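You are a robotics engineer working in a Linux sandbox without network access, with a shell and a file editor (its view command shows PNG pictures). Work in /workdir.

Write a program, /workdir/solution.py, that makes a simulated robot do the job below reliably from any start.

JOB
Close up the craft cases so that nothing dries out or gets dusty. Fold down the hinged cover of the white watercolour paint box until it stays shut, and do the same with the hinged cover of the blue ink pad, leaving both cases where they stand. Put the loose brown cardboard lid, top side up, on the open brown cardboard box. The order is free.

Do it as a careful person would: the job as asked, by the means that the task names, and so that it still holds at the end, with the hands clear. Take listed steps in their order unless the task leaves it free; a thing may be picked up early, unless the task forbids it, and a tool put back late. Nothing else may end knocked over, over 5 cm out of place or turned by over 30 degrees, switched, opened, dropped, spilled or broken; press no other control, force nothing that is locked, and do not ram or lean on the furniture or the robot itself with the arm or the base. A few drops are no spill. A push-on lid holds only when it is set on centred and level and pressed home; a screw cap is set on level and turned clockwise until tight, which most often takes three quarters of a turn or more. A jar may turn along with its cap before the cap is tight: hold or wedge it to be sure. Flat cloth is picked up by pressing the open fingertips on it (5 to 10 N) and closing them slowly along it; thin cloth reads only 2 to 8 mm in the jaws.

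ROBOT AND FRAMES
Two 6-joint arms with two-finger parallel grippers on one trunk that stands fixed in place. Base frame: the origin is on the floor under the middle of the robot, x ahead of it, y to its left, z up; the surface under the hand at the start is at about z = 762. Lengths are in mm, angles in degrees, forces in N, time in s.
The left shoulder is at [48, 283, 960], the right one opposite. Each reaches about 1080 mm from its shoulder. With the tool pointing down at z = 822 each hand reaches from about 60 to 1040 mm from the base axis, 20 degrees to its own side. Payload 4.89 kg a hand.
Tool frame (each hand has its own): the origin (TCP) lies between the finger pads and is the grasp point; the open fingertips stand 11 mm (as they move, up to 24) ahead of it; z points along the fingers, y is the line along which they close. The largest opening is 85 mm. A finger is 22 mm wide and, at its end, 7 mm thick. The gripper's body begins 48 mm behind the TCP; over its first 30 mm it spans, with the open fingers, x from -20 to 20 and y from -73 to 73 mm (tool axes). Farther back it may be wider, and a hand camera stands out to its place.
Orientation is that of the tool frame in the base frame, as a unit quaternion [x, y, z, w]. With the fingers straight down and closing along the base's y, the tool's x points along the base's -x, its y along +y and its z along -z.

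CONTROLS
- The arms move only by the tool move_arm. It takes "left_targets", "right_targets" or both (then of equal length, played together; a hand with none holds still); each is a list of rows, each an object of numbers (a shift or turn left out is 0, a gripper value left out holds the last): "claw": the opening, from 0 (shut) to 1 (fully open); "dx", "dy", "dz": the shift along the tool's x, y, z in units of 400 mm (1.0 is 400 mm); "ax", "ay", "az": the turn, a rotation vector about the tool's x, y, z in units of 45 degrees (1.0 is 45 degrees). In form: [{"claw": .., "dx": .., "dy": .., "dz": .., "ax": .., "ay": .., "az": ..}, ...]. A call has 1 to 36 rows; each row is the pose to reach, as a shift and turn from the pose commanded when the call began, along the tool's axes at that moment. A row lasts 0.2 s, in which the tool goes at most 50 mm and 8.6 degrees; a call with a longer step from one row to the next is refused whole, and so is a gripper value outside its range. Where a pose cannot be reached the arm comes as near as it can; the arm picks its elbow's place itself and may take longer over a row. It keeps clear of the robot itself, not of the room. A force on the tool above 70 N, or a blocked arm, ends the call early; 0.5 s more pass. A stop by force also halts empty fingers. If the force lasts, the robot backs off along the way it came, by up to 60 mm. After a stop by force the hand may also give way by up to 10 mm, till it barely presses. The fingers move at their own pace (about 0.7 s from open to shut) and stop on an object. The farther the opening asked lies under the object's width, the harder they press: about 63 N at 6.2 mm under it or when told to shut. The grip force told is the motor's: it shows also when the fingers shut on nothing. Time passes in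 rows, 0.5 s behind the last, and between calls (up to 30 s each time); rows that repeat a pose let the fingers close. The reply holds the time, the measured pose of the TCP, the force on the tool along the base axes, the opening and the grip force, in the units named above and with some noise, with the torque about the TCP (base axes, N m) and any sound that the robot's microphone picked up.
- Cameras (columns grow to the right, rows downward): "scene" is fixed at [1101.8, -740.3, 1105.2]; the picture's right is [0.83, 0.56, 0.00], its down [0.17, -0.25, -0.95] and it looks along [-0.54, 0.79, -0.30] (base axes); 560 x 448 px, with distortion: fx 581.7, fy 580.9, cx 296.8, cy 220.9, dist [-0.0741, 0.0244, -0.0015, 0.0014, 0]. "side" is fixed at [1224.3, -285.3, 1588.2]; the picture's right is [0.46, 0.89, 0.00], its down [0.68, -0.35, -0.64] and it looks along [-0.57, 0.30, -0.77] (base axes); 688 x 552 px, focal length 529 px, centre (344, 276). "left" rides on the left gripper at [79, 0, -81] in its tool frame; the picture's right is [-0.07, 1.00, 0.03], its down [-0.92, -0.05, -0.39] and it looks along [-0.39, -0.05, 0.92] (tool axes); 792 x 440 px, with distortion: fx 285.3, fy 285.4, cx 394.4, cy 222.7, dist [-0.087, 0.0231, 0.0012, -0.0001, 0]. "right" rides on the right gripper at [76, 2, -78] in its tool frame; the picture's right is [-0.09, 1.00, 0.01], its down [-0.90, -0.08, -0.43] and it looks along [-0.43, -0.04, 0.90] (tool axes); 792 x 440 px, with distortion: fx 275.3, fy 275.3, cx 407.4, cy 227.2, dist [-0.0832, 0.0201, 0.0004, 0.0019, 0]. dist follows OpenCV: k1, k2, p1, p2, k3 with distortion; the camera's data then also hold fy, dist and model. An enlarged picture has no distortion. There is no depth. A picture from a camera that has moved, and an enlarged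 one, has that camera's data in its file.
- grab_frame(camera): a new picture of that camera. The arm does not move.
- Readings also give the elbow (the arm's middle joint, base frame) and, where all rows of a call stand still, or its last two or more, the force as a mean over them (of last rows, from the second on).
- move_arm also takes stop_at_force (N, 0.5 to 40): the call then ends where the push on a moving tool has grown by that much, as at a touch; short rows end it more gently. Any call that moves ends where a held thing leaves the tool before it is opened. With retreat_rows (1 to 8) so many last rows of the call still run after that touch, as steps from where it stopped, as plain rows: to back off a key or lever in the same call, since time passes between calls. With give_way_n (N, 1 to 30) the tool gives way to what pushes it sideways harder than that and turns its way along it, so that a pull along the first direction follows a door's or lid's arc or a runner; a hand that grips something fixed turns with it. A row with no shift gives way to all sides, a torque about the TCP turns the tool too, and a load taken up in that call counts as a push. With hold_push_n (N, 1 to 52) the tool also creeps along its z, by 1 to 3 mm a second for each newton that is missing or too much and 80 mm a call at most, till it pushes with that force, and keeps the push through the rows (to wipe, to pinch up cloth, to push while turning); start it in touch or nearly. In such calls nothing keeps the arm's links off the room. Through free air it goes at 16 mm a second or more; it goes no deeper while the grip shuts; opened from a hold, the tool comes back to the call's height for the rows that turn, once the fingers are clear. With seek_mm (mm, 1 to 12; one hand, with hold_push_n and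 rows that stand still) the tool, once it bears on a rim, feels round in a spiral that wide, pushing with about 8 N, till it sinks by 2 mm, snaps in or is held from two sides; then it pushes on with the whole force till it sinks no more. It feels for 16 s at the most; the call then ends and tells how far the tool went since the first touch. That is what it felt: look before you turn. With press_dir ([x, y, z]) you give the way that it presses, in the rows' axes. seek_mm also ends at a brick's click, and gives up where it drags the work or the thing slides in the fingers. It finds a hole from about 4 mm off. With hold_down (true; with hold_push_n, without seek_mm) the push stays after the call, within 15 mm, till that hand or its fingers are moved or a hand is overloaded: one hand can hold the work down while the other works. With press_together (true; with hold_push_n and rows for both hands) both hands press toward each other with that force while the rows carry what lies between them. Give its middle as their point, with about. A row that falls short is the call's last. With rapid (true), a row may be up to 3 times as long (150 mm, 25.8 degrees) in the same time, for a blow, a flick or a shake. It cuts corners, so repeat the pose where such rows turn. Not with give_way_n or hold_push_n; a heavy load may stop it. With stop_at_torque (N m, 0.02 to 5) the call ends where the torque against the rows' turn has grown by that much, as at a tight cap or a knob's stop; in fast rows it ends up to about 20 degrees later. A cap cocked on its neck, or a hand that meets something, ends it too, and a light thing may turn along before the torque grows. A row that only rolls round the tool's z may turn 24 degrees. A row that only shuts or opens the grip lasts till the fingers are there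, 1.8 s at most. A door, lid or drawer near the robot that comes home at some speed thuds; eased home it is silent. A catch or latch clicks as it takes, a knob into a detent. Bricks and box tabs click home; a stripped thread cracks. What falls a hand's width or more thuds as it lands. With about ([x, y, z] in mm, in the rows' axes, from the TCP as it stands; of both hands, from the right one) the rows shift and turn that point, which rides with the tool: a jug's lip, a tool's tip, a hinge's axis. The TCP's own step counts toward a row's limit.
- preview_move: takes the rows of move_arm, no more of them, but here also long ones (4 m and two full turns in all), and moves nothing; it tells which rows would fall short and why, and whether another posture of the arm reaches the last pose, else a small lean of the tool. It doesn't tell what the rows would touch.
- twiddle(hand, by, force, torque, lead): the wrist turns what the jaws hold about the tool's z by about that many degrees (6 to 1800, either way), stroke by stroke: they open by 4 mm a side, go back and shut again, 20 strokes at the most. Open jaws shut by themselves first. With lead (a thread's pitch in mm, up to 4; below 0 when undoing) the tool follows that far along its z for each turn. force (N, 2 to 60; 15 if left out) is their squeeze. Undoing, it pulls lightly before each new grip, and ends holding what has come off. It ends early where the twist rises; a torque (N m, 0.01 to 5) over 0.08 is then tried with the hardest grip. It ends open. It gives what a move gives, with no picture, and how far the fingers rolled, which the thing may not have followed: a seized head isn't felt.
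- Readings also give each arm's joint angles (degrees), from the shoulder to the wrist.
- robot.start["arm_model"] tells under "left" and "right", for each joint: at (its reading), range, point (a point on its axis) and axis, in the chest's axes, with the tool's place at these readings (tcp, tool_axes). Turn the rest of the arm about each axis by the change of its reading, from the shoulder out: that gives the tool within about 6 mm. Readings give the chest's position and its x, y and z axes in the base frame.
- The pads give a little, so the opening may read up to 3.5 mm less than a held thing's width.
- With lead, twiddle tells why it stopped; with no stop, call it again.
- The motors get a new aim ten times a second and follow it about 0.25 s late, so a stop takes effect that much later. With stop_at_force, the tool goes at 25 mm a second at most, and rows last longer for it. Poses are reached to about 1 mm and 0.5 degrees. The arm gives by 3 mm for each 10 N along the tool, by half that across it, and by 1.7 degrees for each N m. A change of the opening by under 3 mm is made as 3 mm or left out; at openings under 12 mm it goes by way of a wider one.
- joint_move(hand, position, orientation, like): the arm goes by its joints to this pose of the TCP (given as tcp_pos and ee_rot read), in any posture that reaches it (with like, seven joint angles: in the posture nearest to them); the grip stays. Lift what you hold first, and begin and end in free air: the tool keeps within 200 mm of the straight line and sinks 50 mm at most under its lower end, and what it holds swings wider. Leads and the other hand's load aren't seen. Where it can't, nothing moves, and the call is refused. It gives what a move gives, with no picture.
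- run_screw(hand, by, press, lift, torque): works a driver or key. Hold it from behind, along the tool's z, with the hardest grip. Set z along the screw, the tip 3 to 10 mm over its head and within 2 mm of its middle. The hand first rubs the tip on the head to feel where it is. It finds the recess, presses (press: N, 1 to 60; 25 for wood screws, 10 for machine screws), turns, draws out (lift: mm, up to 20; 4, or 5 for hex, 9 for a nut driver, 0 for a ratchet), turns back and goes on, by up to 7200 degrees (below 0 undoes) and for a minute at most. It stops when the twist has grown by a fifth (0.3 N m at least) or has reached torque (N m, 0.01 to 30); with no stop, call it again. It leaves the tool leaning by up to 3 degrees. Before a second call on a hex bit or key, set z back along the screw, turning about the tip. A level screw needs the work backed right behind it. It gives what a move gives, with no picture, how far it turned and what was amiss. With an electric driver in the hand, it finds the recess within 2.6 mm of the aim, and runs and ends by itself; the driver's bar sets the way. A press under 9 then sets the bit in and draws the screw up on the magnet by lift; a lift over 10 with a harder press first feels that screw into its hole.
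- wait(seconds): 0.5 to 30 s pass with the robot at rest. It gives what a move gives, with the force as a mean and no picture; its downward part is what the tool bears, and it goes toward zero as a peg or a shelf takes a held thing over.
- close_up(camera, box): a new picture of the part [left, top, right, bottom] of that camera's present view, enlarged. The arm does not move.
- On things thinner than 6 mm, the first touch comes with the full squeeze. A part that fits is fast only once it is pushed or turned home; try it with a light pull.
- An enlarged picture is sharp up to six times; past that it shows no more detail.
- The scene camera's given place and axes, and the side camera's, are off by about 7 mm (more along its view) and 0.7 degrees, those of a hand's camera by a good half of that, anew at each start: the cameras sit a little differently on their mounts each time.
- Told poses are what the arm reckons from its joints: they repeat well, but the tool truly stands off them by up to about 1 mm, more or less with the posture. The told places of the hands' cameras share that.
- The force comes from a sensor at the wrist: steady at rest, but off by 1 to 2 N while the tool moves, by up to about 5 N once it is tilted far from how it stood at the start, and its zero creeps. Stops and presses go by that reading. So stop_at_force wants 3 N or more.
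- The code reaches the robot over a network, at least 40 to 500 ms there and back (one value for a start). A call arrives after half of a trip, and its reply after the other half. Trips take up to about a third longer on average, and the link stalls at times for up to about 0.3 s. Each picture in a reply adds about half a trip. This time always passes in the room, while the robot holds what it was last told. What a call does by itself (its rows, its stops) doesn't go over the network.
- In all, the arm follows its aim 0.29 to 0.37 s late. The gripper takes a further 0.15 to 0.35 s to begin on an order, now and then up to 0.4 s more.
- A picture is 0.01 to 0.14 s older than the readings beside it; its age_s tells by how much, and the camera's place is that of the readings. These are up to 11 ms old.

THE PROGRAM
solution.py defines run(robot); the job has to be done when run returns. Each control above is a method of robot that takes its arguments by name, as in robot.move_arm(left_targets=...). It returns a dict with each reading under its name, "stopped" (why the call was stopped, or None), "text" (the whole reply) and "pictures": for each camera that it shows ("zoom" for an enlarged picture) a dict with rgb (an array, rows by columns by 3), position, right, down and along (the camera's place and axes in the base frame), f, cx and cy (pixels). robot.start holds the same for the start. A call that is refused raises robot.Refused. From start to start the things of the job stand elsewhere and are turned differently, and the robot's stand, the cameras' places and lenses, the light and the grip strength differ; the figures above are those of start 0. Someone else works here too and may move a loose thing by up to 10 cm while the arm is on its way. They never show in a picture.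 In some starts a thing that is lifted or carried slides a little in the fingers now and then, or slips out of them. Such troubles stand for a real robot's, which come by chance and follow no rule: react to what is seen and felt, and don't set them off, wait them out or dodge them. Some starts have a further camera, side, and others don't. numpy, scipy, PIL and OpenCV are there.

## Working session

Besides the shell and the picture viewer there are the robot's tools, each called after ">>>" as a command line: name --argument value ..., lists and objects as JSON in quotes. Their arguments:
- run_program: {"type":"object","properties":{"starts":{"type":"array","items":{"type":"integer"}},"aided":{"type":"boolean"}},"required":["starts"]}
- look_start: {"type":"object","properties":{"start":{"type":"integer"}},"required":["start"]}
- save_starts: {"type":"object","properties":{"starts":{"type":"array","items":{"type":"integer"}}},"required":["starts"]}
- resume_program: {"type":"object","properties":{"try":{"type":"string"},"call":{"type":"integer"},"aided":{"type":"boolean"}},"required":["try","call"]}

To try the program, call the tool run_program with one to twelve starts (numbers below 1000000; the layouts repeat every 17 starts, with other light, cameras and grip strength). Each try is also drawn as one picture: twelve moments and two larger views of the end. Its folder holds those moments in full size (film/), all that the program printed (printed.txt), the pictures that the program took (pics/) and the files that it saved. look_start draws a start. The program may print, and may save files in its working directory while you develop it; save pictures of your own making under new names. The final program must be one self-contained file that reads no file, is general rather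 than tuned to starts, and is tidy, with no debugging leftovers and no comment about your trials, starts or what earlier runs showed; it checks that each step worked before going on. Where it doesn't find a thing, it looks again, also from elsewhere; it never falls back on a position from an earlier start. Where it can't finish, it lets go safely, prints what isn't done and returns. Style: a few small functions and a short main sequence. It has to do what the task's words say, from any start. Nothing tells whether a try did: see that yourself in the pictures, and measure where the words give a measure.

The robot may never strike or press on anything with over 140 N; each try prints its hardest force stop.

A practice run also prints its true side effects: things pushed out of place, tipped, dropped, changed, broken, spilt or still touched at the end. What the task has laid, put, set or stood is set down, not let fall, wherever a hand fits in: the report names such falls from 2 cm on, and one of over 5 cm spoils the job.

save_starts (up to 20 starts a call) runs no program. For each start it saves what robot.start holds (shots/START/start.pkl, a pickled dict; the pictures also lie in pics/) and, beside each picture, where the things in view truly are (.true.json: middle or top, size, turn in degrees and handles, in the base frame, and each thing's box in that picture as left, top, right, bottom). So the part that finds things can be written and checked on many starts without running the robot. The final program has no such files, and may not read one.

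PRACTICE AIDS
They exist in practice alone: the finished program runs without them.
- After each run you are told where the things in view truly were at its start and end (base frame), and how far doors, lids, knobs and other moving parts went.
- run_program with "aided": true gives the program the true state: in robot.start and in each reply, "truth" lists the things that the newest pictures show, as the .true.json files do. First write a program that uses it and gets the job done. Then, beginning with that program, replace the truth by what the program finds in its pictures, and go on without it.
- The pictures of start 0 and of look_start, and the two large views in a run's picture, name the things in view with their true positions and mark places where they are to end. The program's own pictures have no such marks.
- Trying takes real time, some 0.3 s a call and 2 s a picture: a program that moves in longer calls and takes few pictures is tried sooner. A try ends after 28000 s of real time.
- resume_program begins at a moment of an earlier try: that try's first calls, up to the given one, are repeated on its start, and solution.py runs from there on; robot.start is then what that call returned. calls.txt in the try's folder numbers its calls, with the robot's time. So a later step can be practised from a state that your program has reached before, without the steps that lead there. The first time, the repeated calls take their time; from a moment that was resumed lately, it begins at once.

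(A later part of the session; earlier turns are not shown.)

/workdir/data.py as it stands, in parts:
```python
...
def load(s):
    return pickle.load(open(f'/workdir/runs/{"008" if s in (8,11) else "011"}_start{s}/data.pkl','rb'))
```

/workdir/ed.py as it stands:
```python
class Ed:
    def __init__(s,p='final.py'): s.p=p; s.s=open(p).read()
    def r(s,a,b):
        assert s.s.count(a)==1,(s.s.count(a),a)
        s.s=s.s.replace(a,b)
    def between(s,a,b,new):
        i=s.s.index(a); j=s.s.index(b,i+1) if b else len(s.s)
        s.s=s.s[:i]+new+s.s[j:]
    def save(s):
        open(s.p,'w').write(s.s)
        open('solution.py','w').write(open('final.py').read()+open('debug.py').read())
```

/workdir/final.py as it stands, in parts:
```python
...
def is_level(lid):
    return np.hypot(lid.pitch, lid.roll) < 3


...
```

```bash
cd /workdir && python - <<'EOF'
import glob, json
from PIL import Image, ImageDraw
def sheet(specs,out):
    tiles=[]
    for d in specs:
        js=[j for j in sorted(glob.glob(d+'/pics/*.json')) if 'true' not in j]
        info=[(j.split('/')[-1][:-5],[round(v) for v in json.load(open(j))['position']]) for j in js]
        info=[(n,p) for n,p in info if int(n[:3])>106]
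        print(d,' '.join(f'{n[:5]}:{p[2]}' for n,p in info))
        for k,(n,p) in enumerate(info):
            after_seating=k>2 and info[k-2][1][2]>1050 and info[k-3][1][2]<930
            if p[2]<930 or after_seating:
                im=Image.open(f'{d}/pics/{n}.png').convert('RGB').crop((130,0,660,440)).resize((265,220)); ImageDraw.Draw(im).text((4,4),f'{d[-5:]} {n}',fill='white'); tiles.append(im)
        while len(tiles)%6: tiles.append(Image.new('RGB',(265,220)))
    o=Image.new('RGB',(265*6,220*(len(tiles)//6)))
    for i,t in enumerate(tiles): o.paste(t,(265*(i%6),220*(i//6)))
    o.save(out)
sheet([f'runs/052_start{s}' for s in (11913,11915,11916)],'/tmp/retries_052.png')
EOF
for s in 11913 11915 11916; do echo $s; tail -n +100 runs/052_start$s/calls.txt | tr '\n' ';' | sed 's/ s move_arm/m/g; s/ s grab_frame/G/g'; echo; done
```

```text
runs/052_start11913 109_l:1085 112_l:946 114_l:966 116_l:1110 119_l:971 121_l:991 123_l:922 125_l:875 128_l:858 142_l:901 152_l:1092 154_l:953 157_l:973 159_l:946 161_l:899 163_l:879 182_l:900 192_l:1092 194_l:953 196_l:973
runs/052_start11915 109_l:1083 112_l:946 114_l:965 116_l:1108 119_l:970 121_l:990 123_l:939 129_l:1107 131_l:968 133_l:988 136_l:1117 138_l:978 140_l:998 142_l:938 145_l:890 147_l:873 168_l:912 179_l:1105 181_l:966 183_l:986 186_l:1114 188_l:975 190_l:996 192_l:939 194_l:891 197_l:874 206_l:918 215_l:1108 217_l:968 219_l:988 222_l:1117 224_l:977 226_l:998 228_l:939 230_l:891 232_l:872 253_l:915 262_l:1107 264_l:969 267_l:988
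runs/052_start11916 109_l:1084 112_l:945 114_l:966 116_l:1110 119_l:970 121_l:990 123_l:933 126_l:886 128_l:866 149_l:911 151_l:912 161_l:1105 163_l:966 166_l:986 168_l:961 170_l:914 172_l:894 191_l:911 193_l:911 203_l:1105 205_l:965 207_l:986 210_l:966 212_l:918 214_l:899 223_l:911 225_l:911 235_l:1105 237_l:965 240_l:986
11913
100 235.5G;101 237.3m;102 237.3G;103 238.9m;104 240.5m;105 242.0m;106 243.5m;107 245.0m;108 246.5m;109 248.0m;110 249.5m;111 251.1m;112 252.6m;113 254.3m;114 257.6m;115 257.6G;116 260.5m;117 262.0m;118 264.5m;119 266.6m;120 267.7m;121 269.4m;122 270.6m;123 272.7m;124 272.8G;125 276.8m;126 276.9G;127 280.4m;128 280.5G;129 288.8m;130 288.9G;131 292.1m;132 292.1G;133 293.9m;134 294.0G;135 295.6m;136 297.1m;137 298.6m;138 300.1m;139 301.7m;140 303.2m;141 304.7m;142 306.2m;143 307.8m;144 309.2m;145 310.8m;146 312.3m;147 313.8m;148 315.3m;149 316.6m;150 317.7m;151 317.8G;152 320.6m;153 322.2m;154 324.7m;155 326.8m;156 328.1m;157 329.8m;158 331.1m;159 333.1m;160 333.2G;161 337.2m;162 337.2G;163 340.8m;164 340.9G;165 345.7m;166 347.0m;167 350.4m;
11915
100 237.0m;101 238.1m;102 239.6m;103 239.7G;104 243.6m;105 243.7G;106 247.4m;107 247.6G;108 253.8m;109 253.9G;110 257.7m;111 257.8G;112 261.6m;113 261.7G;114 266.2m;115 266.3G;116 269.5m;117 269.6G;118 271.4m;119 271.5G;120 273.1m;121 274.7m;122 276.2m;123 277.7m;124 279.2m;125 280.7m;126 282.2m;127 283.7m;128 285.3m;129 286.8m;130 288.3m;131 289.8m;132 291.3m;133 292.8m;134 294.4m;135 295.9m;136 297.6m;137 302.3m;138 302.4G;139 305.2m;140 307.0m;141 307.9m;142 312.7m;143 315.8m;144 316.9m;145 318.6m;146 319.9m;147 321.4m;148 321.6G;149 325.6m;150 325.7G;151 329.5m;152 329.6G;153 336.3m;154 336.4G;155 340.3m;156 340.4G;157 344.2m;158 344.4G;159 349.1m;160 349.2G;161 352.6m;162 352.8G;163 354.6m;164 354.7G;165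 356.3m;166 357.8m;167 359.4m;168 360.9m;169 362.4m;170 363.9m;171 365.6m;172 370.3m;173 370.4G;174 372.4m;175 377.1m;176 380.0m;177 381.1m;178 382.8m;179 384.1m;180 385.6m;181 385.7G;182 389.7m;183 389.8G;184 393.6m;185 393.7G;186 399.9m;187 400.0G;188 403.8m;189 403.9G;190 407.7m;191 407.8G;192 412.4m;193 412.5G;194 415.7m;195 415.8G;196 417.6m;197 417.8G;198 419.4m;199 420.9m;200 422.4m;201 423.9m;202 425.4m;203 426.9m;204 428.5m;205 430.0m;206 431.5m;207 433.0m;208 434.5m;209 436.0m;210 437.5m;211 439.1m;212 440.6m;213 442.1m;214 443.8m;215 448.5m;216 448.6G;217 451.4m;218 452.9m;219 455.6m;220 457.5m;221 458.9m;222 460.6m;223 461.9m;224 464.8m;225 464.9G;226 468.7m;227 468.8G;228 472.6m;229 472.7G;230 477.6m;231 479.1m;232 482.3m;
11916
100 238.5G;101 240.3m;102 240.5G;103 242.1m;104 243.7m;105 245.2m;106 246.8m;107 248.4m;108 249.9m;109 251.5m;110 253.0m;111 254.6m;112 256.1m;113 257.7m;114 259.2m;115 260.8m;116 262.4m;117 263.9m;118 265.4m;119 267.2m;120 269.9m;121 270.1G;122 271.1m;123 271.2G;124 274.0m;125 275.6m;126 278.4m;127 279.8m;128 281.1m;129 282.9m;130 284.2m;131 287.3m;132 287.5G;133 291.3m;134 291.4G;135 295.2m;136 295.4G;137 302.3m;138 302.4G;139 305.7m;140 305.8G;141 307.7m;142 307.8G;143 309.5m;144 311.0m;145 312.6m;146 314.1m;147 315.7m;148 317.2m;149 318.8m;150 320.3m;151 321.9m;152 323.4m;153 325.0m;154 326.5m;155 328.1m;156 329.6m;157 331.0m;158 332.1m;159 332.2G;160 333.3m;161 333.4G;162 335.9m;163 337.4m;164 340.0m;165 341.6m;166 342.9m;167 344.7m;168 346.0m;169 349.4m;170 349.5G;171 353.4m;172 353.5G;173 357.4m;174 357.5G;175 364.5m;176 364.6G;177 368.0m;178 368.2G;179 370.0m;180 370.2G;181 371.8m;182 373.4m;183 374.9m;184 376.5m;185 378.1m;186 379.6m;187 380.9m;188 382.1m;189 382.2G;190 383.2m;191 383.4G;192 385.9m;193 387.5m;194 390.0m;195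 392.2m;196 393.9m;197 395.7m;198 397.0m;199 400.4m;200 400.5G;201 404.4m;202 404.5G;203 408.4m;204 408.5G;205 413.9m;206 415.2m;207 418.4m;
```

View /tmp/retries_052.png

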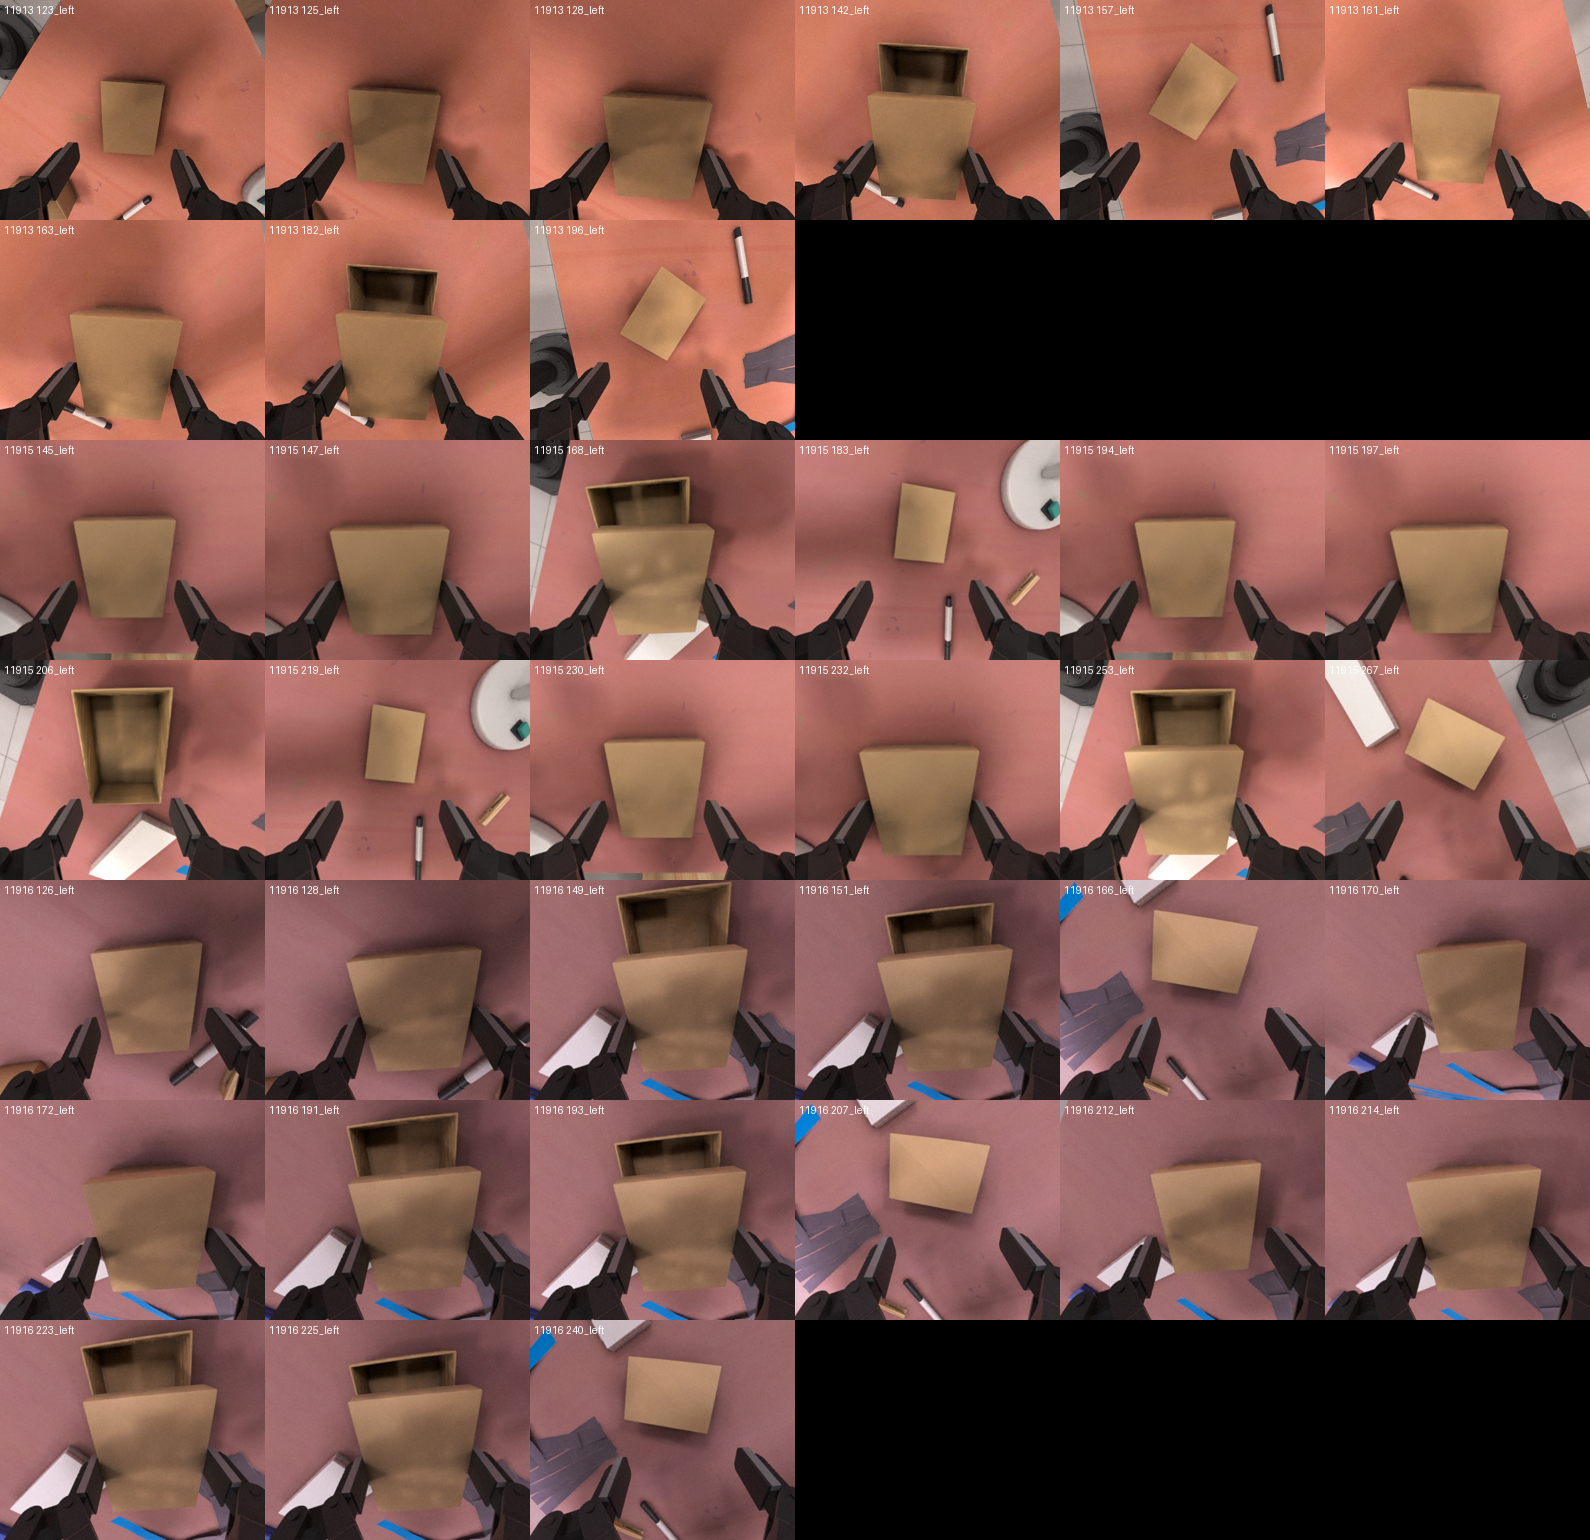

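```bash
cd /workdir && cp final.py final_v052.py && python - <<'EOF'
from ed import Ed
e=Ed()
e.r('''    in_hand, box = inv(hand.pose) @ lid.foot, replace(box, scale=lid.scale, all_edges=True)
''','''    in_hand, box = inv(hand.pose) @ lid.foot, replace(box, scale=lid.scale, all_edges=True)
    if is_on_table(lid, box):
        box.z = lid.z  # a shared footing keeps errors of measured height out of the lift
''')
e.r('''def is_seated(lid, box):''','''def is_on_table(lid, box):
    return is_level(lid) and lid.z < box.z + 15


def is_seated(lid, box):''')
e.r('''        if is_level(lid) and lid.z < box.z + 15:
''','''        if is_on_table(lid, box):
''')
e.save()
EOF
cp final.py solution.py; awk 'length>120' solution.py | wc -l; OMP_NUM_THREADS=1 python dry.py 0 6 2>&1 | tail -5; diff final_v052.py solution.py
```

```text
0
[ -34.  -13.   22.   85.   73. -100.] [ 45.  72. 135. 210. 116.  73.] 382.44613980053794 913.4262948364353
670a671,672
>     if is_on_table(lid, box):
>         box.z = lid.z  # a shared footing keeps errors of measured height out of the lift
686a689,692
> def is_on_table(lid, box):
>     return is_level(lid) and lid.z < box.z + 15
> 
> 
701c707
<         if is_level(lid) and lid.z < box.z + 15:
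---
>         if is_on_table(lid, box):
```

>>> run_program --starts '[11915,15316,15313,15303,15306,15300,15301,15308,15310,15312,15314,15315]'

```text
start 11915: the program ran to its end; ended at 308 s after 135 calls; force stops 0; side effects: none; picture: runs/053_start11915/film.png
truly, at the start (base frame, mm): gift box lid middle [793.0, 414.0, 777.0], turned 85.0 degrees; gift box middle [665.0, 72.0, 789.0], turned -62.0 degrees; ink pad lid middle [791.0, -345.0, 812.0], turned to 100.2 degrees (shut 0.0, open 180.0); paint box lid middle [800.0, -95.0, 808.0], turned to 100.3 degrees (shut 0.0, open 180.0); ink pad middle [745.0, -342.0, 776.0], turned -93.0 degrees; pen cap middle [900.0, 256.0, 775.0], turned -174.0 degrees; felt pen middle [894.0, 310.0, 775.0], turned -174.0 degrees; paint box middle [757.0, -93.0, 774.0], turned -93.0 degrees
truly, at the end (base frame, mm): gift box lid middle [665.0, 71.0, 805.0], turned -62.0 degrees; gift box middle [665.0, 72.0, 789.0], turned -62.0 degrees; ink pad lid middle [744.0, -342.0, 782.0], turned to -0.0 degrees (shut 0.0, open 180.0); paint box lid middle [757.0, -93.0, 782.0], turned to -0.0 degrees (shut 0.0, open 180.0); ink pad middle [746.0, -342.0, 776.0], turned -93.0 degrees
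truly, parts that move: ink pad lid turns from 0 (shut) to 180 (open) degrees: 100.2 at the start, -0 to 101.3 on the way, -0 at the end; paint box lid turns from 0 (shut) to 180 (open) degrees: 100.3 at the start, -0 to 101.9 on the way, -0 at the end; glue stick knob turns from 0 (shut) to 360 (open) degrees: -0 at the start, -0 to -0 on the way, -0 at the end; peg's sprung half turns from 0 (shut) to 14 (open) degrees: -0 at the start, -0 to -0 on the way, -0 at the end; lamp switch turns from -12 (shut) to 12 (open) degrees: 12 at the start, 12 to 12 on the way, 12 at the end; peg's sprung half turns from 0 (shut) to 14 (open) degrees: -0 at the start, -0 to -0 on the way, -0 at the end; peg's sprung half turns from 0 (shut) to 14 (open) degrees: -0 at the start, -0 to -0 on the way, -0 at the end

start 15316: the program ran to its end; ended at 449 s after 182 calls; force stops 0; side effects: none; picture: runs/053_start15316/film.png
truly, at the start (base frame, mm): gift box lid middle [768.0, 294.0, 774.0], turned -52.0 degrees; gift box middle [715.0, 80.0, 786.0], turned 137.0 degrees; ink pad lid middle [739.0, -370.0, 809.0], turned to 100.2 degrees (shut 0.0, open 180.0); paint box lid middle [763.0, -122.0, 809.0], turned to 101.4 degrees (shut 0.0, open 180.0); ink pad middle [693.0, -366.0, 773.0], turned -95.0 degrees; paint box middle [716.0, -117.0, 772.0], turned -95.0 degrees; glue cap middle [904.0, -456.0, 840.0], turned -95.0 degrees; paper circle middle [832.0, -529.0, 767.0], its own corners [[814.0, -509.0, 767.0], [811.0, -547.0, 767.0], [849.0, -550.0, 767.0], [852.0, -512.0, 767.0]], 100% lying open; glue stick middle [904.0, -456.0, 809.0], turned -95.0 degrees; glue stick knob middle [904.0, -456.0, 772.0], turned to -0.0 degrees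 (shut 0.0, open 360.0); pen cap middle [872.0, 225.0, 772.0], turned -176.0 degrees
truly, at the end (base frame, mm): gift box lid middle [715.0, 78.0, 802.0], turned -43.0 degrees; gift box middle [715.0, 78.0, 786.0], turned 137.0 degrees; ink pad lid middle [694.0, -366.0, 780.0], turned to -0.0 degrees (shut 0.0, open 180.0); paint box lid middle [717.0, -117.0, 781.0], turned to -0.0 degrees (shut 0.0, open 180.0); ink pad middle [696.0, -367.0, 773.0], turned -95.0 degrees
truly, parts that move: ink pad lid turns from 0 (shut) to 180 (open) degrees: 100.2 at the start, -0 to 101.5 on the way, -0 at the end; paint box lid turns from 0 (shut) to 180 (open) degrees: 101.4 at the start, -0 to 102.9 on the way, -0 at the end; glue stick knob turns from 0 (shut) to 360 (open) degrees: -0 at the start, -0 to -0 on the way, -0 at the end; peg's sprung half turns from 0 (shut) to 14 (open) degrees: -0 at the start, -0 to -0 on the way, -0 at the end; lamp switch turns from -12 (shut) to 12 (open) degrees: 12 at the start, 12 to 12 on the way, 12 at the end; peg's sprung half turns from 0 (shut) to 14 (open) degrees: -0 at the start, -0 to -0 on the way, -0 at the end; peg's sprung half turns from 0 (shut) to 14 (open) degrees: -0 at the start, -0 to -0 on the way, -0 at the end
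Looking again: the cardboard lid is not where it was expected.

start 15313: the program ran to its end; ended at 340 s after 159 calls; force stops 0; side effects: none; picture: runs/053_start15313/film.png
truly, at the start (base frame, mm): gift box lid middle [749.0, 541.0, 761.0], turned -47.0 degrees; gift box middle [751.0, 304.0, 773.0], turned 52.0 degrees; ink pad lid middle [853.0, -276.0, 796.0], turned to 100.2 degrees (shut 0.0, open 180.0); paint box lid middle [844.0, -26.0, 792.0], turned to 100.2 degrees (shut 0.0, open 180.0); ink pad middle [806.0, -277.0, 760.0], turned -89.0 degrees; paper circle middle [961.0, -425.0, 753.0], its own corners [[942.0, -406.0, 753.0], [942.0, -444.0, 753.0], [980.0, -443.0, 753.0], [980.0, -405.0, 753.0]], 100% lying open; paint box middle [803.0, -27.0, 759.0], turned -89.0 degrees; glue cap middle [1025.0, -344.0, 827.0], turned -89.0 degrees; glue stick middle [1025.0, -344.0, 796.0], turned -89.0 degrees; glue stick knob middle [1025.0, -344.0, 759.0], turned to -0.0 degrees (shut 0.0, open 360.0); paper slip middle [952.0, -545.0, 753.0], its own corners [[911.0, -495.0, 753.0], [920.0, -600.0, 753.0], [994.0, -594.0, 753.0], [985.0, -489.0, 753.0]], 100% lying open; pen cap middle [923.0, 330.0, 759.0], turned -170.0 degrees; felt pen middle [913.0, 384.0, 760.0], turned -170.0 degrees
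truly, at the end (base frame, mm): gift box lid middle [752.0, 304.0, 789.0], turned 50.0 degrees; gift box middle [752.0, 304.0, 773.0], turned 51.0 degrees; ink pad lid middle [808.0, -277.0, 767.0], turned to -0.0 degrees (shut 0.0, open 180.0); paint box lid middle [803.0, -26.0, 766.0], turned to -0.0 degrees (shut 0.0, open 180.0)
truly, parts that move: ink pad lid turns from 0 (shut) to 180 (open) degrees: 100.2 at the start, -0 to 100.8 on the way, -0 at the end; paint box lid turns from 0 (shut) to 180 (open) degrees: 100.2 at the start, -0 to 101.6 on the way, -0 at the end; glue stick knob turns from 0 (shut) to 360 (open) degrees: -0 at the start, -0 to -0 on the way, -0 at the end; lamp head turns from -20 (shut) to 70 (open) degrees: 27.6 at the start, 27.6 to 27.6 on the way, 27.6 at the end; lamp switch turns from -12 (shut) to 12 (open) degrees: 12 at the start, 12 to 12 on the way, 12 at the end; peg's sprung half turns from 0 (shut) to 14 (open) degrees: -0 at the start, -0 to -0 on the way, -0 at the end; peg's sprung half turns from 0 (shut) to 14 (open) degrees: -0 at the start, -0 to -0 on the way, -0 at the end; peg's sprung half turns from 0 (shut) to 14 (open) degrees: -0 at the start, -0 to -0 on the way, -0 at the end
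Looking again: the cardboard lid is not where it was expected.

start 15303: the program ran to its end; ended at 317 s after 133 calls; force stops 0; side effects: none; picture: runs/053_start15303/film.png
truly, at the start (base frame, mm): gift box lid middle [804.0, 513.0, 768.0], turned -127.0 degrees; gift box middle [634.0, 218.0, 780.0], turned 57.0 degrees; ink pad lid middle [822.0, -348.0, 802.0], turned to 100.2 degrees (shut 0.0, open 180.0); paint box lid middle [830.0, -98.0, 801.0], turned to 100.8 degrees (shut 0.0, open 180.0); ink pad middle [775.0, -346.0, 766.0], turned -92.0 degrees; paint box middle [785.0, -97.0, 765.0], turned -92.0 degrees; glue cap middle [991.0, -424.0, 834.0], turned -92.0 degrees; glue stick middle [991.0, -424.0, 803.0], turned -92.0 degrees; paper circle middle [923.0, -502.0, 760.0], its own corners [[905.0, -482.0, 760.0], [903.0, -520.0, 760.0], [941.0, -522.0, 760.0], [943.0, -484.0, 760.0]], 100% lying open; pen cap middle [922.0, 254.0, 766.0], turned -173.0 degrees; glue stick knob middle [991.0, -424.0, 766.0], turned to -0.0 degrees (shut 0.0, open 360.0)
truly, at the end (base frame, mm): gift box lid middle [633.0, 219.0, 796.0], turned -123.0 degrees; gift box middle [634.0, 218.0, 780.0], turned 57.0 degrees; ink pad lid middle [776.0, -347.0, 773.0], turned to -0.0 degrees (shut 0.0, open 180.0); paint box lid middle [784.0, -97.0, 773.0], turned to -0.0 degrees (shut 0.0, open 180.0); ink pad middle [777.0, -347.0, 766.0], turned -92.0 degrees
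truly, parts that move: ink pad lid turns from 0 (shut) to 180 (open) degrees: 100.2 at the start, -0 to 101.9 on the way, -0 at the end; paint box lid turns from 0 (shut) to 180 (open) degrees: 100.8 at the start, -0 to 102.3 on the way, -0 at the end; glue stick knob turns from 0 (shut) to 360 (open) degrees: -0 at the start, -0 to -0 on the way, -0 at the end; lamp head turns from -20 (shut) to 70 (open) degrees: 27.6 at the start, 27.6 to 27.6 on the way, 27.6 at the end; peg's sprung half turns from 0 (shut) to 14 (open) degrees: -0 at the start, -0 to -0 on the way, -0 at the end; lamp switch turns from -12 (shut) to 12 (open) degrees: 12 at the start, 12 to 12 on the way, 12 at the end; peg's sprung half turns from 0 (shut) to 14 (open) degrees: -0 at the start, -0 to -0 on the way, -0 at the end; peg's sprung half turns from 0 (shut) to 14 (open) degrees: -0 at the start, -0 to -0 on the way, -0 at the end

start 15306: the program ran to its end; ended at 299 s after 135 calls; force stops 0; side effects: none; picture: runs/053_start15306/film.png
truly, at the start (base frame, mm): gift box lid middle [744.0, 450.0, 774.0], turned -176.0 degrees; gift box middle [609.0, 86.0, 786.0], turned -110.0 degrees; ink pad lid middle [810.0, -237.0, 809.0], turned to 100.2 degrees (shut 0.0, open 180.0); paint box lid middle [798.0, 13.0, 807.0], turned to 100.6 degrees (shut 0.0, open 180.0); ink pad middle [763.0, -239.0, 773.0], turned -88.0 degrees; pen cap middle [864.0, 371.0, 772.0], turned -169.0 degrees; felt pen middle [853.0, 424.0, 772.0], turned -169.0 degrees; paint box middle [753.0, 11.0, 772.0], turned -88.0 degrees
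truly, at the end (base frame, mm): gift box lid middle [608.0, 85.0, 802.0], turned 70.0 degrees; gift box middle [608.0, 85.0, 786.0], turned -110.0 degrees; ink pad lid middle [763.0, -239.0, 779.0], turned to -0.0 degrees (shut 0.0, open 180.0); paint box lid middle [753.0, 11.0, 780.0], turned to -0.0 degrees (shut 0.0, open 180.0)
truly, parts that move: ink pad lid turns from 0 (shut) to 180 (open) degrees: 100.2 at the start, -0 to 101 on the way, -0 at the end; paint box lid turns from 0 (shut) to 180 (open) degrees: 100.6 at the start, -0 to 101.9 on the way, -0 at the end; lamp head turns from -20 (shut) to 70 (open) degrees: 27.6 at the start, 27.6 to 27.6 on the way, 27.6 at the end; peg's sprung half turns from 0 (shut) to 14 (open) degrees: -0 at the start, -0 to -0 on the way, -0 at the end; glue stick knob turns from 0 (shut) to 360 (open) degrees: -0 at the start, -0 to -0 on the way, -0 at the end; peg's sprung half turns from 0 (shut) to 14 (open) degrees: -0 at the start, -0 to -0 on the way, -0 at the end; peg's sprung half turns from 0 (shut) to 14 (open) degrees: -0 at the start, -0 to -0 on the way, -0 at the end; lamp switch turns from -12 (shut) to 12 (open) degrees: 12 at the start, 12 to 12 on the way, 12 at the end

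start 15300: the program ran to its end; ended at 338 s after 137 calls; force stops 0; side effects: none; picture: runs/053_start15300/film.png
truly, at the start (base frame, mm): gift box lid middle [809.0, 428.0, 770.0], turned -82.0 degrees; gift box middle [818.0, 58.0, 782.0], turned -8.0 degrees; ink pad lid middle [832.0, -368.0, 805.0], turned to 100.2 degrees (shut 0.0, open 180.0); paint box lid middle [850.0, -118.0, 803.0], turned to 100.5 degrees (shut 0.0, open 180.0); ink pad middle [786.0, -364.0, 769.0], turned -95.0 degrees; felt pen middle [955.0, 283.0, 769.0], turned -176.0 degrees; pen cap middle [959.0, 229.0, 768.0], turned -176.0 degrees; paint box middle [806.0, -115.0, 768.0], turned -95.0 degrees; peg's sprung half middle [1037.0, 211.0, 774.0], turned to -0.0 degrees (shut 0.0, open 14.0); clothes peg middle [1040.0, 216.0, 767.0], turned -123.0 degrees
truly, at the end (base frame, mm): gift box lid middle [819.0, 57.0, 798.0], turned -8.0 degrees; gift box middle [819.0, 56.0, 782.0], turned -8.0 degrees; ink pad lid middle [786.0, -364.0, 776.0], turned to -0.0 degrees (shut 0.0, open 180.0); paint box lid middle [808.0, -115.0, 776.0], turned to -0.0 degrees (shut 0.0, open 180.0); ink pad middle [788.0, -364.0, 769.0], turned -95.0 degrees
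truly, parts that move: ink pad lid turns from 0 (shut) to 180 (open) degrees: 100.2 at the start, -0 to 101.1 on the way, -0 at the end; paint box lid turns from 0 (shut) to 180 (open) degrees: 100.5 at the start, -0 to 101.2 on the way, -0 at the end; peg's sprung half turns from 0 (shut) to 14 (open) degrees: -0 at the start, -0 to -0 on the way, -0 at the end; glue stick knob turns from 0 (shut) to 360 (open) degrees: -0 at the start, -0 to -0 on the way, -0 at the end; peg's sprung half turns from 0 (shut) to 14 (open) degrees: -0 at the start, -0 to -0 on the way, -0 at the end; lamp head turns from -20 (shut) to 70 (open) degrees: 27.6 at the start, 27.6 to 27.6 on the way, 27.6 at the end; lamp switch turns from -12 (shut) to 12 (open) degrees: 12 at the start, 12 to 12 on the way, 12 at the end; peg's sprung half turns from 0 (shut) to 14 (open) degrees: -0 at the start, -0 to -0 on the way, -0 at the end

start 15301: the program ran to its end; ended at 378 s after 162 calls; force stops 0; side effects: none; picture: runs/053_start15301/film.png
truly, at the start (base frame, mm): gift box lid middle [810.0, 596.0, 776.0], turned -128.0 degrees; gift box middle [714.0, 382.0, 788.0], turned -125.0 degrees; ink pad lid middle [873.0, -247.0, 811.0], turned to 100.2 degrees (shut 0.0, open 180.0); paint box lid middle [846.0, 1.0, 808.0], turned to 100.4 degrees (shut 0.0, open 180.0); ink pad middle [826.0, -252.0, 775.0], turned -85.0 degrees; paint box middle [803.0, -3.0, 774.0], turned -85.0 degrees
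truly, at the end (base frame, mm): gift box lid middle [714.0, 382.0, 804.0], turned -125.0 degrees; gift box middle [714.0, 382.0, 788.0], turned -124.0 degrees; ink pad lid middle [826.0, -252.0, 782.0], turned to -0.0 degrees (shut 0.0, open 180.0); paint box lid middle [802.0, -3.0, 782.0], turned to -0.0 degrees (shut 0.0, open 180.0)
truly, parts that move: ink pad lid turns from 0 (shut) to 180 (open) degrees: 100.2 at the start, -0 to 101.4 on the way, -0 at the end; paint box lid turns from 0 (shut) to 180 (open) degrees: 100.4 at the start, -0 to 102.2 on the way, -0 at the end; lamp head turns from -20 (shut) to 70 (open) degrees: 27.6 at the start, 27.6 to 27.6 on the way, 27.6 at the end; glue stick knob turns from 0 (shut) to 360 (open) degrees: -0 at the start, -0 to -0 on the way, -0 at the end; lamp switch turns from -12 (shut) to 12 (open) degrees: 12 at the start, 12 to 12 on the way, 12 at the end; peg's sprung half turns from 0 (shut) to 14 (open) degrees: -0 at the start, -0 to -0 on the way, -0 at the end; peg's sprung half turns from 0 (shut) to 14 (open) degrees: -0 at the start, -0 to -0 on the way, -0 at the end; peg's sprung half turns from 0 (shut) to 14 (open) degrees: -0 at the start, -0 to -0 on the way, -0 at the end
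Looking again: the cardboard lid is not where it was expected.

start 15308: the program ran to its end; ended at 379 s after 168 calls; force stops 0; side effects: none; picture: runs/053_start15308/film.png
truly, at the start (base frame, mm): gift box lid middle [814.0, 330.0, 766.0], turned 23.0 degrees; gift box middle [749.0, 430.0, 778.0], turned -178.0 degrees; ink pad lid middle [885.0, -237.0, 801.0], turned to 100.2 degrees (shut 0.0, open 180.0); paint box lid middle [862.0, 12.0, 798.0], turned to 100.4 degrees (shut 0.0, open 180.0); ink pad middle [839.0, -241.0, 765.0], turned -85.0 degrees; paint box middle [819.0, 8.0, 764.0], turned -85.0 degrees
truly, at the end (base frame, mm): gift box lid middle [750.0, 429.0, 794.0], turned 2.0 degrees; gift box middle [750.0, 430.0, 778.0], turned -178.0 degrees; ink pad lid middle [840.0, -241.0, 771.0], turned to -0.0 degrees (shut 0.0, open 180.0); paint box lid middle [820.0, 8.0, 771.0], turned to -0.0 degrees (shut 0.0, open 180.0)
truly, parts that move: ink pad lid turns from 0 (shut) to 180 (open) degrees: 100.2 at the start, -0 to 101.2 on the way, -0 at the end; paint box lid turns from 0 (shut) to 180 (open) degrees: 100.4 at the start, -0 to 101.8 on the way, -0 at the end; glue stick knob turns from 0 (shut) to 360 (open) degrees: -0 at the start, -0 to -0 on the way, -0 at the end; peg's sprung half turns from 0 (shut) to 14 (open) degrees: -0 at the start, -0 to -0 on the way, -0 at the end; lamp switch turns from -12 (shut) to 12 (open) degrees: 12 at the start, 12 to 12 on the way, 12 at the end; peg's sprung half turns from 0 (shut) to 14 (open) degrees: -0 at the start, -0 to -0 on the way, -0 at the end; peg's sprung half turns from 0 (shut) to 14 (open) degrees: -0 at the start, -0 to -0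 on the way, -0 at the end

start 15310: the program ran to its end; ended at 343 s after 141 calls; force stops 0; side effects: none; picture: runs/053_start15310/film.png
truly, at the start (base frame, mm): gift box lid middle [721.0, 344.0, 774.0], turned -67.0 degrees; gift box middle [735.0, 178.0, 786.0], turned -104.0 degrees; ink pad lid middle [793.0, -358.0, 809.0], turned to 100.2 degrees (shut 0.0, open 180.0); paint box lid middle [812.0, -108.0, 804.0], turned to 100.2 degrees (shut 0.0, open 180.0); ink pad middle [747.0, -353.0, 773.0], turned -96.0 degrees; glue cap middle [956.0, -445.0, 840.0], turned -96.0 degrees; paper circle middle [884.0, -518.0, 766.0], its own corners [[867.0, -497.0, 766.0], [863.0, -535.0, 766.0], [901.0, -538.0, 766.0], [904.0, -501.0, 766.0]], 100% lying open; glue stick middle [956.0, -445.0, 809.0], turned -96.0 degrees; glue stick knob middle [956.0, -445.0, 772.0], turned to -0.0 degrees (shut 0.0, open 360.0); paper slip middle [862.0, -636.0, 766.0], its own corners [[826.0, -582.0, 766.0], [823.0, -687.0, 766.0], [897.0, -690.0, 766.0], [900.0, -585.0, 766.0]], 100% lying open; paint box middle [772.0, -104.0, 771.0], turned -96.0 degrees
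truly, at the end (base frame, mm): gift box lid middle [735.0, 178.0, 802.0], turned -104.0 degrees; gift box middle [735.0, 178.0, 786.0], turned -104.0 degrees; ink pad lid middle [748.0, -353.0, 780.0], turned to -0.0 degrees (shut 0.0, open 180.0); paint box lid middle [772.0, -104.0, 779.0], turned to -0.0 degrees (shut 0.0, open 180.0); ink pad middle [749.0, -353.0, 773.0], turned -96.0 degrees
truly, parts that move: ink pad lid turns from 0 (shut) to 180 (open) degrees: 100.2 at the start, -0 to 101.6 on the way, -0 at the end; paint box lid turns from 0 (shut) to 180 (open) degrees: 100.2 at the start, -0 to 101.9 on the way, -0 at the end; glue stick knob turns from 0 (shut) to 360 (open) degrees: -0 at the start, -0 to -0 on the way, -0 at the end; lamp switch turns from -12 (shut) to 12 (open) degrees: 12 at the start, 12 to 12 on the way, 12 at the end; peg's sprung half turns from 0 (shut) to 14 (open) degrees: -0 at the start, -0 to -0 on the way, -0 at the end; peg's sprung half turns from 0 (shut) to 14 (open) degrees: -0 at the start, -0 to -0 on the way, -0 at the end; peg's sprung half turns from 0 (shut) to 14 (open) degrees: -0 at the start, -0 to -0 on the way, -0 at the end

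start 15312: the program ran to its end; ended at 308 s after 138 calls; force stops 0; side effects: none; picture: runs/053_start15312/film.png
truly, at the start (base frame, mm): gift box lid middle [699.0, 158.0, 764.0], turned 152.0 degrees; gift box middle [612.0, -79.0, 776.0], turned 27.0 degrees; ink pad lid middle [773.0, -371.0, 799.0], turned to 100.2 degrees (shut 0.0, open 180.0); paint box lid middle [780.0, -121.0, 795.0], turned to 100.3 degrees (shut 0.0, open 180.0); ink pad middle [727.0, -369.0, 763.0], turned -93.0 degrees; glue cap middle [941.0, -448.0, 830.0], turned -93.0 degrees; paper circle middle [873.0, -525.0, 756.0], its own corners [[855.0, -506.0, 756.0], [853.0, -544.0, 756.0], [891.0, -545.0, 756.0], [893.0, -507.0, 756.0]], 100% lying open; glue stick middle [941.0, -448.0, 799.0], turned -93.0 degrees; glue stick knob middle [941.0, -448.0, 762.0], turned to -0.0 degrees (shut 0.0, open 360.0); pen cap middle [878.0, 230.0, 762.0], turned -174.0 degrees; felt pen middle [872.0, 284.0, 762.0], turned -174.0 degrees; paper slip middle [858.0, -645.0, 756.0], its own corners [[819.0, -593.0, 756.0], [822.0, -698.0, 756.0], [896.0, -696.0, 756.0], [893.0, -591.0, 756.0]], 100% lying open; paint box middle [738.0, -119.0, 762.0], turned -93.0 degrees; paper strip middle [996.0, -276.0, 757.0], its own corners [[1094.0, -162.0, 757.0], [882.0, -372.0, 757.0], [900.0, -391.0, 757.0], [1111.0, -180.0, 757.0]], 100% lying open; jar cap middle [1070.0, -320.0, 790.0], turned -93.0 degrees; jar cap middle [1077.0, -350.0, 790.0], turned -93.0 degrees
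truly, at the end (base frame, mm): gift box lid middle [613.0, -79.0, 792.0], turned -153.0 degrees; gift box middle [613.0, -79.0, 776.0], turned 27.0 degrees; ink pad lid middle [728.0, -367.0, 770.0], turned to -0.0 degrees (shut 0.0, open 180.0); paint box lid middle [738.0, -120.0, 769.0], turned to -0.0 degrees (shut 0.0, open 180.0); ink pad middle [729.0, -367.0, 763.0], turned -93.0 degrees
truly, parts that move: ink pad lid turns from 0 (shut) to 180 (open) degrees: 100.2 at the start, -0 to 101.9 on the way, -0 at the end; paint box lid turns from 0 (shut) to 180 (open) degrees: 100.3 at the start, -0 to 101.9 on the way, -0 at the end; glue stick knob turns from 0 (shut) to 360 (open) degrees: -0 at the start, -0 to -0 on the way, -0 at the end; peg's sprung half turns from 0 (shut) to 14 (open) degrees: -0 at the start, -0 to -0 on the way, -0 at the end

start 15314: the program ran to its end; ended at 312 s after 131 calls; force stops 0; side effects: none; picture: runs/053_start15314/film.png
truly, at the start (base frame, mm): gift box lid middle [640.0, 603.0, 763.0], turned -117.0 degrees; gift box middle [551.0, 238.0, 775.0], turned -166.0 degrees; ink pad lid middle [794.0, -195.0, 798.0], turned to 100.2 degrees (shut 0.0, open 180.0); paint box lid middle [770.0, 54.0, 793.0], turned to 100.2 degrees (shut 0.0, open 180.0); ink pad middle [748.0, -198.0, 762.0], turned -86.0 degrees; paper circle middle [911.0, -336.0, 755.0], its own corners [[891.0, -319.0, 755.0], [894.0, -357.0, 755.0], [932.0, -354.0, 755.0], [929.0, -316.0, 755.0]], 100% lying open; glue cap middle [970.0, -252.0, 829.0], turned -86.0 degrees; glue stick middle [970.0, -252.0, 798.0], turned -86.0 degrees; paint box middle [729.0, 51.0, 760.0], turned -86.0 degrees; paper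 slip middle [910.0, -457.0, 755.0], its own corners [[866.0, -410.0, 755.0], [881.0, -514.0, 755.0], [955.0, -503.0, 755.0], [939.0, -400.0, 755.0]], 100% lying open; glue stick knob middle [970.0, -252.0, 761.0], turned to -0.0 degrees (shut 0.0, open 360.0); pen cap middle [827.0, 415.0, 761.0], turned -167.0 degrees; mixing dish middle [1016.0, -466.0, 766.0], turned -42.0 degrees; felt pen middle [814.0, 467.0, 761.0], turned -167.0 degrees; paper strip middle [1004.0, -74.0, 755.0], its own corners [[1088.0, 50.0, 756.0], [902.0, -183.0, 756.0], [922.0, -199.0, 756.0], [1107.0, 34.0, 756.0]], 100% lying open
truly, at the end (base frame, mm): gift box lid middle [553.0, 238.0, 791.0], turned -166.0 degrees; gift box middle [552.0, 238.0, 775.0], turned -166.0 degrees; ink pad lid middle [749.0, -198.0, 768.0], turned to -0.0 degrees (shut 0.0, open 180.0); paint box lid middle [728.0, 51.0, 768.0], turned to -0.0 degrees (shut 0.0, open 180.0); felt pen middle [814.0, 467.0, 761.0], turned -167.0 degrees
truly, parts that move: ink pad lid turns from 0 (shut) to 180 (open) degrees: 100.2 at the start, -0 to 100.9 on the way, -0 at the end; paint box lid turns from 0 (shut) to 180 (open) degrees: 100.2 at the start, -0 to 101.5 on the way, -0 at the end; glue stick knob turns from 0 (shut) to 360 (open) degrees: -0 at the start, -0 to -0 on the way, -0 at the end; lamp head turns from -20 (shut) to 70 (open) degrees: 27.6 at the start, 27.6 to 27.6 on the way, 27.6 at the end; peg's sprung half turns from 0 (shut) to 14 (open) degrees: -0 at the start, -0 to -0 on the way, -0 at the end; lamp switch turns from -12 (shut) to 12 (open) degrees: 12 at the start, 12 to 12 on the way, 12 at the end; peg's sprung half turns from 0 (shut) to 14 (open) degrees: -0 at the start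, -0 to -0 on the way, -0 at the end; peg's sprung half turns from 0 (shut) to 14 (open) degrees: -0 at the start, -0 to -0 on the way, -0 at the end

start 15315: the program ran to its end; ended at 303 s after 138 calls; force stops 0; side effects: none; picture: runs/053_start15315/film.png
truly, at the start (base frame, mm): gift box lid middle [793.0, 414.0, 777.0], turned 85.0 degrees; gift box middle [665.0, 72.0, 789.0], turned -62.0 degrees; ink pad lid middle [791.0, -345.0, 812.0], turned to 100.2 degrees (shut 0.0, open 180.0); paint box lid middle [800.0, -95.0, 808.0], turned to 100.3 degrees (shut 0.0, open 180.0); ink pad middle [745.0, -342.0, 776.0], turned -93.0 degrees; paint box middle [757.0, -93.0, 774.0], turned -93.0 degrees; pen cap middle [900.0, 256.0, 775.0], turned -174.0 degrees; glue cap middle [959.0, -424.0, 843.0], turned -93.0 degrees; paper circle middle [890.0, -500.0, 769.0], its own corners [[872.0, -480.0, 769.0], [870.0, -518.0, 769.0], [908.0, -520.0, 769.0], [910.0, -482.0, 769.0]], 100% lying open; glue stick middle [959.0, -424.0, 812.0], turned -93.0 degrees; felt pen middle [894.0, 310.0, 775.0], turned -174.0 degrees; glue stick knob middle [959.0, -424.0, 775.0], turned to -0.0 degrees (shut 0.0, open 360.0)
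truly, at the end (base frame, mm): gift box lid middle [665.0, 72.0, 805.0], turned -62.0 degrees; gift box middle [665.0, 72.0, 789.0], turned -62.0 degrees; ink pad lid middle [745.0, -342.0, 782.0], turned to -0.0 degrees (shut 0.0, open 180.0); paint box lid middle [757.0, -93.0, 782.0], turned to -0.0 degrees (shut 0.0, open 180.0); ink pad middle [746.0, -342.0, 776.0], turned -93.0 degrees
truly, parts that move: ink pad lid turns from 0 (shut) to 180 (open) degrees: 100.2 at the start, -0 to 101.1 on the way, -0 at the end; paint box lid turns from 0 (shut) to 180 (open) degrees: 100.3 at the start, -0 to 101.3 on the way, -0 at the end; glue stick knob turns from 0 (shut) to 360 (open) degrees: -0 at the start, -0 to -0 on the way, -0 at the end; peg's sprung half turns from 0 (shut) to 14 (open) degrees: -0 at the start, -0 to -0 on the way, -0 at the end; lamp switch turns from -12 (shut) to 12 (open) degrees: 12 at the start, 12 to 12 on the way, 12 at the end; peg's sprung half turns from 0 (shut) to 14 (open) degrees: -0 at the start, -0 to -0 on the way, -0 at the end; peg's sprung half turns from 0 (shut) to 14 (open) degrees: -0 at the start, -0 to -0 on the way, -0 at the end
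```

```bash
cd /workdir && python - <<'EOF'
import glob, json
from PIL import Image, ImageDraw
tiles=[]
for s in (15316,15313,15301,15308):
    d=f'runs/053_start{s}'
    js=[j for j in sorted(glob.glob(d+'/pics/*.json')) if 'true' not in j]
    info=[(j.split('/')[-1][:-5],[round(v) for v in json.load(open(j))['position']]) for j in js]
    info=[(n,p) for n,p in info if int(n[:3])>17]
    print(s,' '.join(f'{n[:5]}:{p[2]}' for n,p in info))
    for n,p in info:
        if p[2]<944 and int(n[:3])>112:
            im=Image.open(f'{d}/pics/{n}.png').convert('RGB').crop((130,0,660,440)).resize((198,165)); ImageDraw.Draw(im).text((4,4),f'{s} {n}',fill='white'); tiles.append(im)
    while len(tiles)%8: tiles.append(Image.new('RGB',(198,165)))
o=Image.new('RGB',(198*8,165*(len(tiles)//8)))
for i,t in enumerate(tiles): o.paste(t,(198*(i%8),165*(i//8)))
o.save('/tmp/retries_053.png')
EOF
cmp solution.py runs/053_start15315/solution.py && echo "solution.py is the file that was tried"; grep -cE "open\(|pickle|truth|imwrite|debug" solution.py
```

```text
15316 020_r:1106 023_r:966 025_r:987 028_r:966 044_r:1113 046_r:975 049_r:994 052_r:915 058_r:1109 061_r:970 064_r:990 067_r:1106 069_r:967 072_r:988 075_r:966 089_r:1113 091_r:974 094_r:994 096_r:918 102_r:1111 105_r:973 107_r:993 113_l:1086 116_l:946 118_l:966 120_l:1109 123_l:970 125_l:989 127_l:938 130_l:890 135_l:1105 137_l:966 140_l:986 142_l:1114 144_l:975 147_l:995 149_l:937 151_l:889 153_l:869 168_l:916 178_l:1106 180_l:966 182_l:987 184_l:960 187_l:912 189_l:892 203_l:917 213_l:1106 215_l:966 217_l:987
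15313 019_r:1106 022_r:967 024_r:987 027_r:951 042_r:1100 044_r:961 047_r:981 050_r:900 059_r:1095 061_r:956 064_r:976 067_r:1106 069_r:967 072_r:987 075_r:942 089_r:1097 092_r:958 094_r:978 097_r:901 106_r:1096 108_r:956 111_r:976 117_l:1084 120_l:945 122_l:966 124_l:1109 127_l:969 129_l:990 131_l:921 133_l:873 139_l:1092 141_l:953 144_l:974 146_l:1101 148_l:962 151_l:982 153_l:920 155_l:873 157_l:852 172_l:899 174_l:899 176_l:899 186_l:1092 188_l:953 190_l:974
15301 019_r:1106 022_r:966 024_r:987 027_r:963 042_r:1115 044_r:976 047_r:996 050_r:914 059_r:1110 062_r:971 064_r:992 067_r:1105 069_r:967 072_r:987 075_r:960 089_r:1116 091_r:975 094_r:996 096_r:913 104_r:1111 107_r:971 109_r:992 115_l:1085 118_l:946 120_l:966 122_l:1109 125_l:970 127_l:990 129_l:935 135_l:1107 137_l:968 140_l:988 142_l:1117 144_l:978 147_l:998 149_l:934 151_l:888 153_l:871 176_l:918 178_l:918 188_l:1104 191_l:966 193_l:986
15308 019_r:1105 022_r:967 024_r:987 027_r:953 042_r:1104 044_r:965 047_r:986 050_r:903 056_r:1100 059_r:962 062_r:982 069_l:1105 071_l:966 074_l:986 076_l:950 090_l:1103 093_l:964 095_l:984 098_l:905 106_l:1100 108_l:960 111_l:980 117_r:1083 120_r:946 122_r:966 124_r:1083 127_r:946 129_r:965 131_r:1081 135_r:1161 137_r:1161 139_l:1162 141_l:1162 144_l:1162 147_l:1085 149_l:945 152_l:966 154_l:1109 156_l:970 158_l:991 161_l:926 163_l:878 165_l:858 186_l:905 196_l:1095 198_l:956 200_l:976
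solution.py is the file that was tried
0
```

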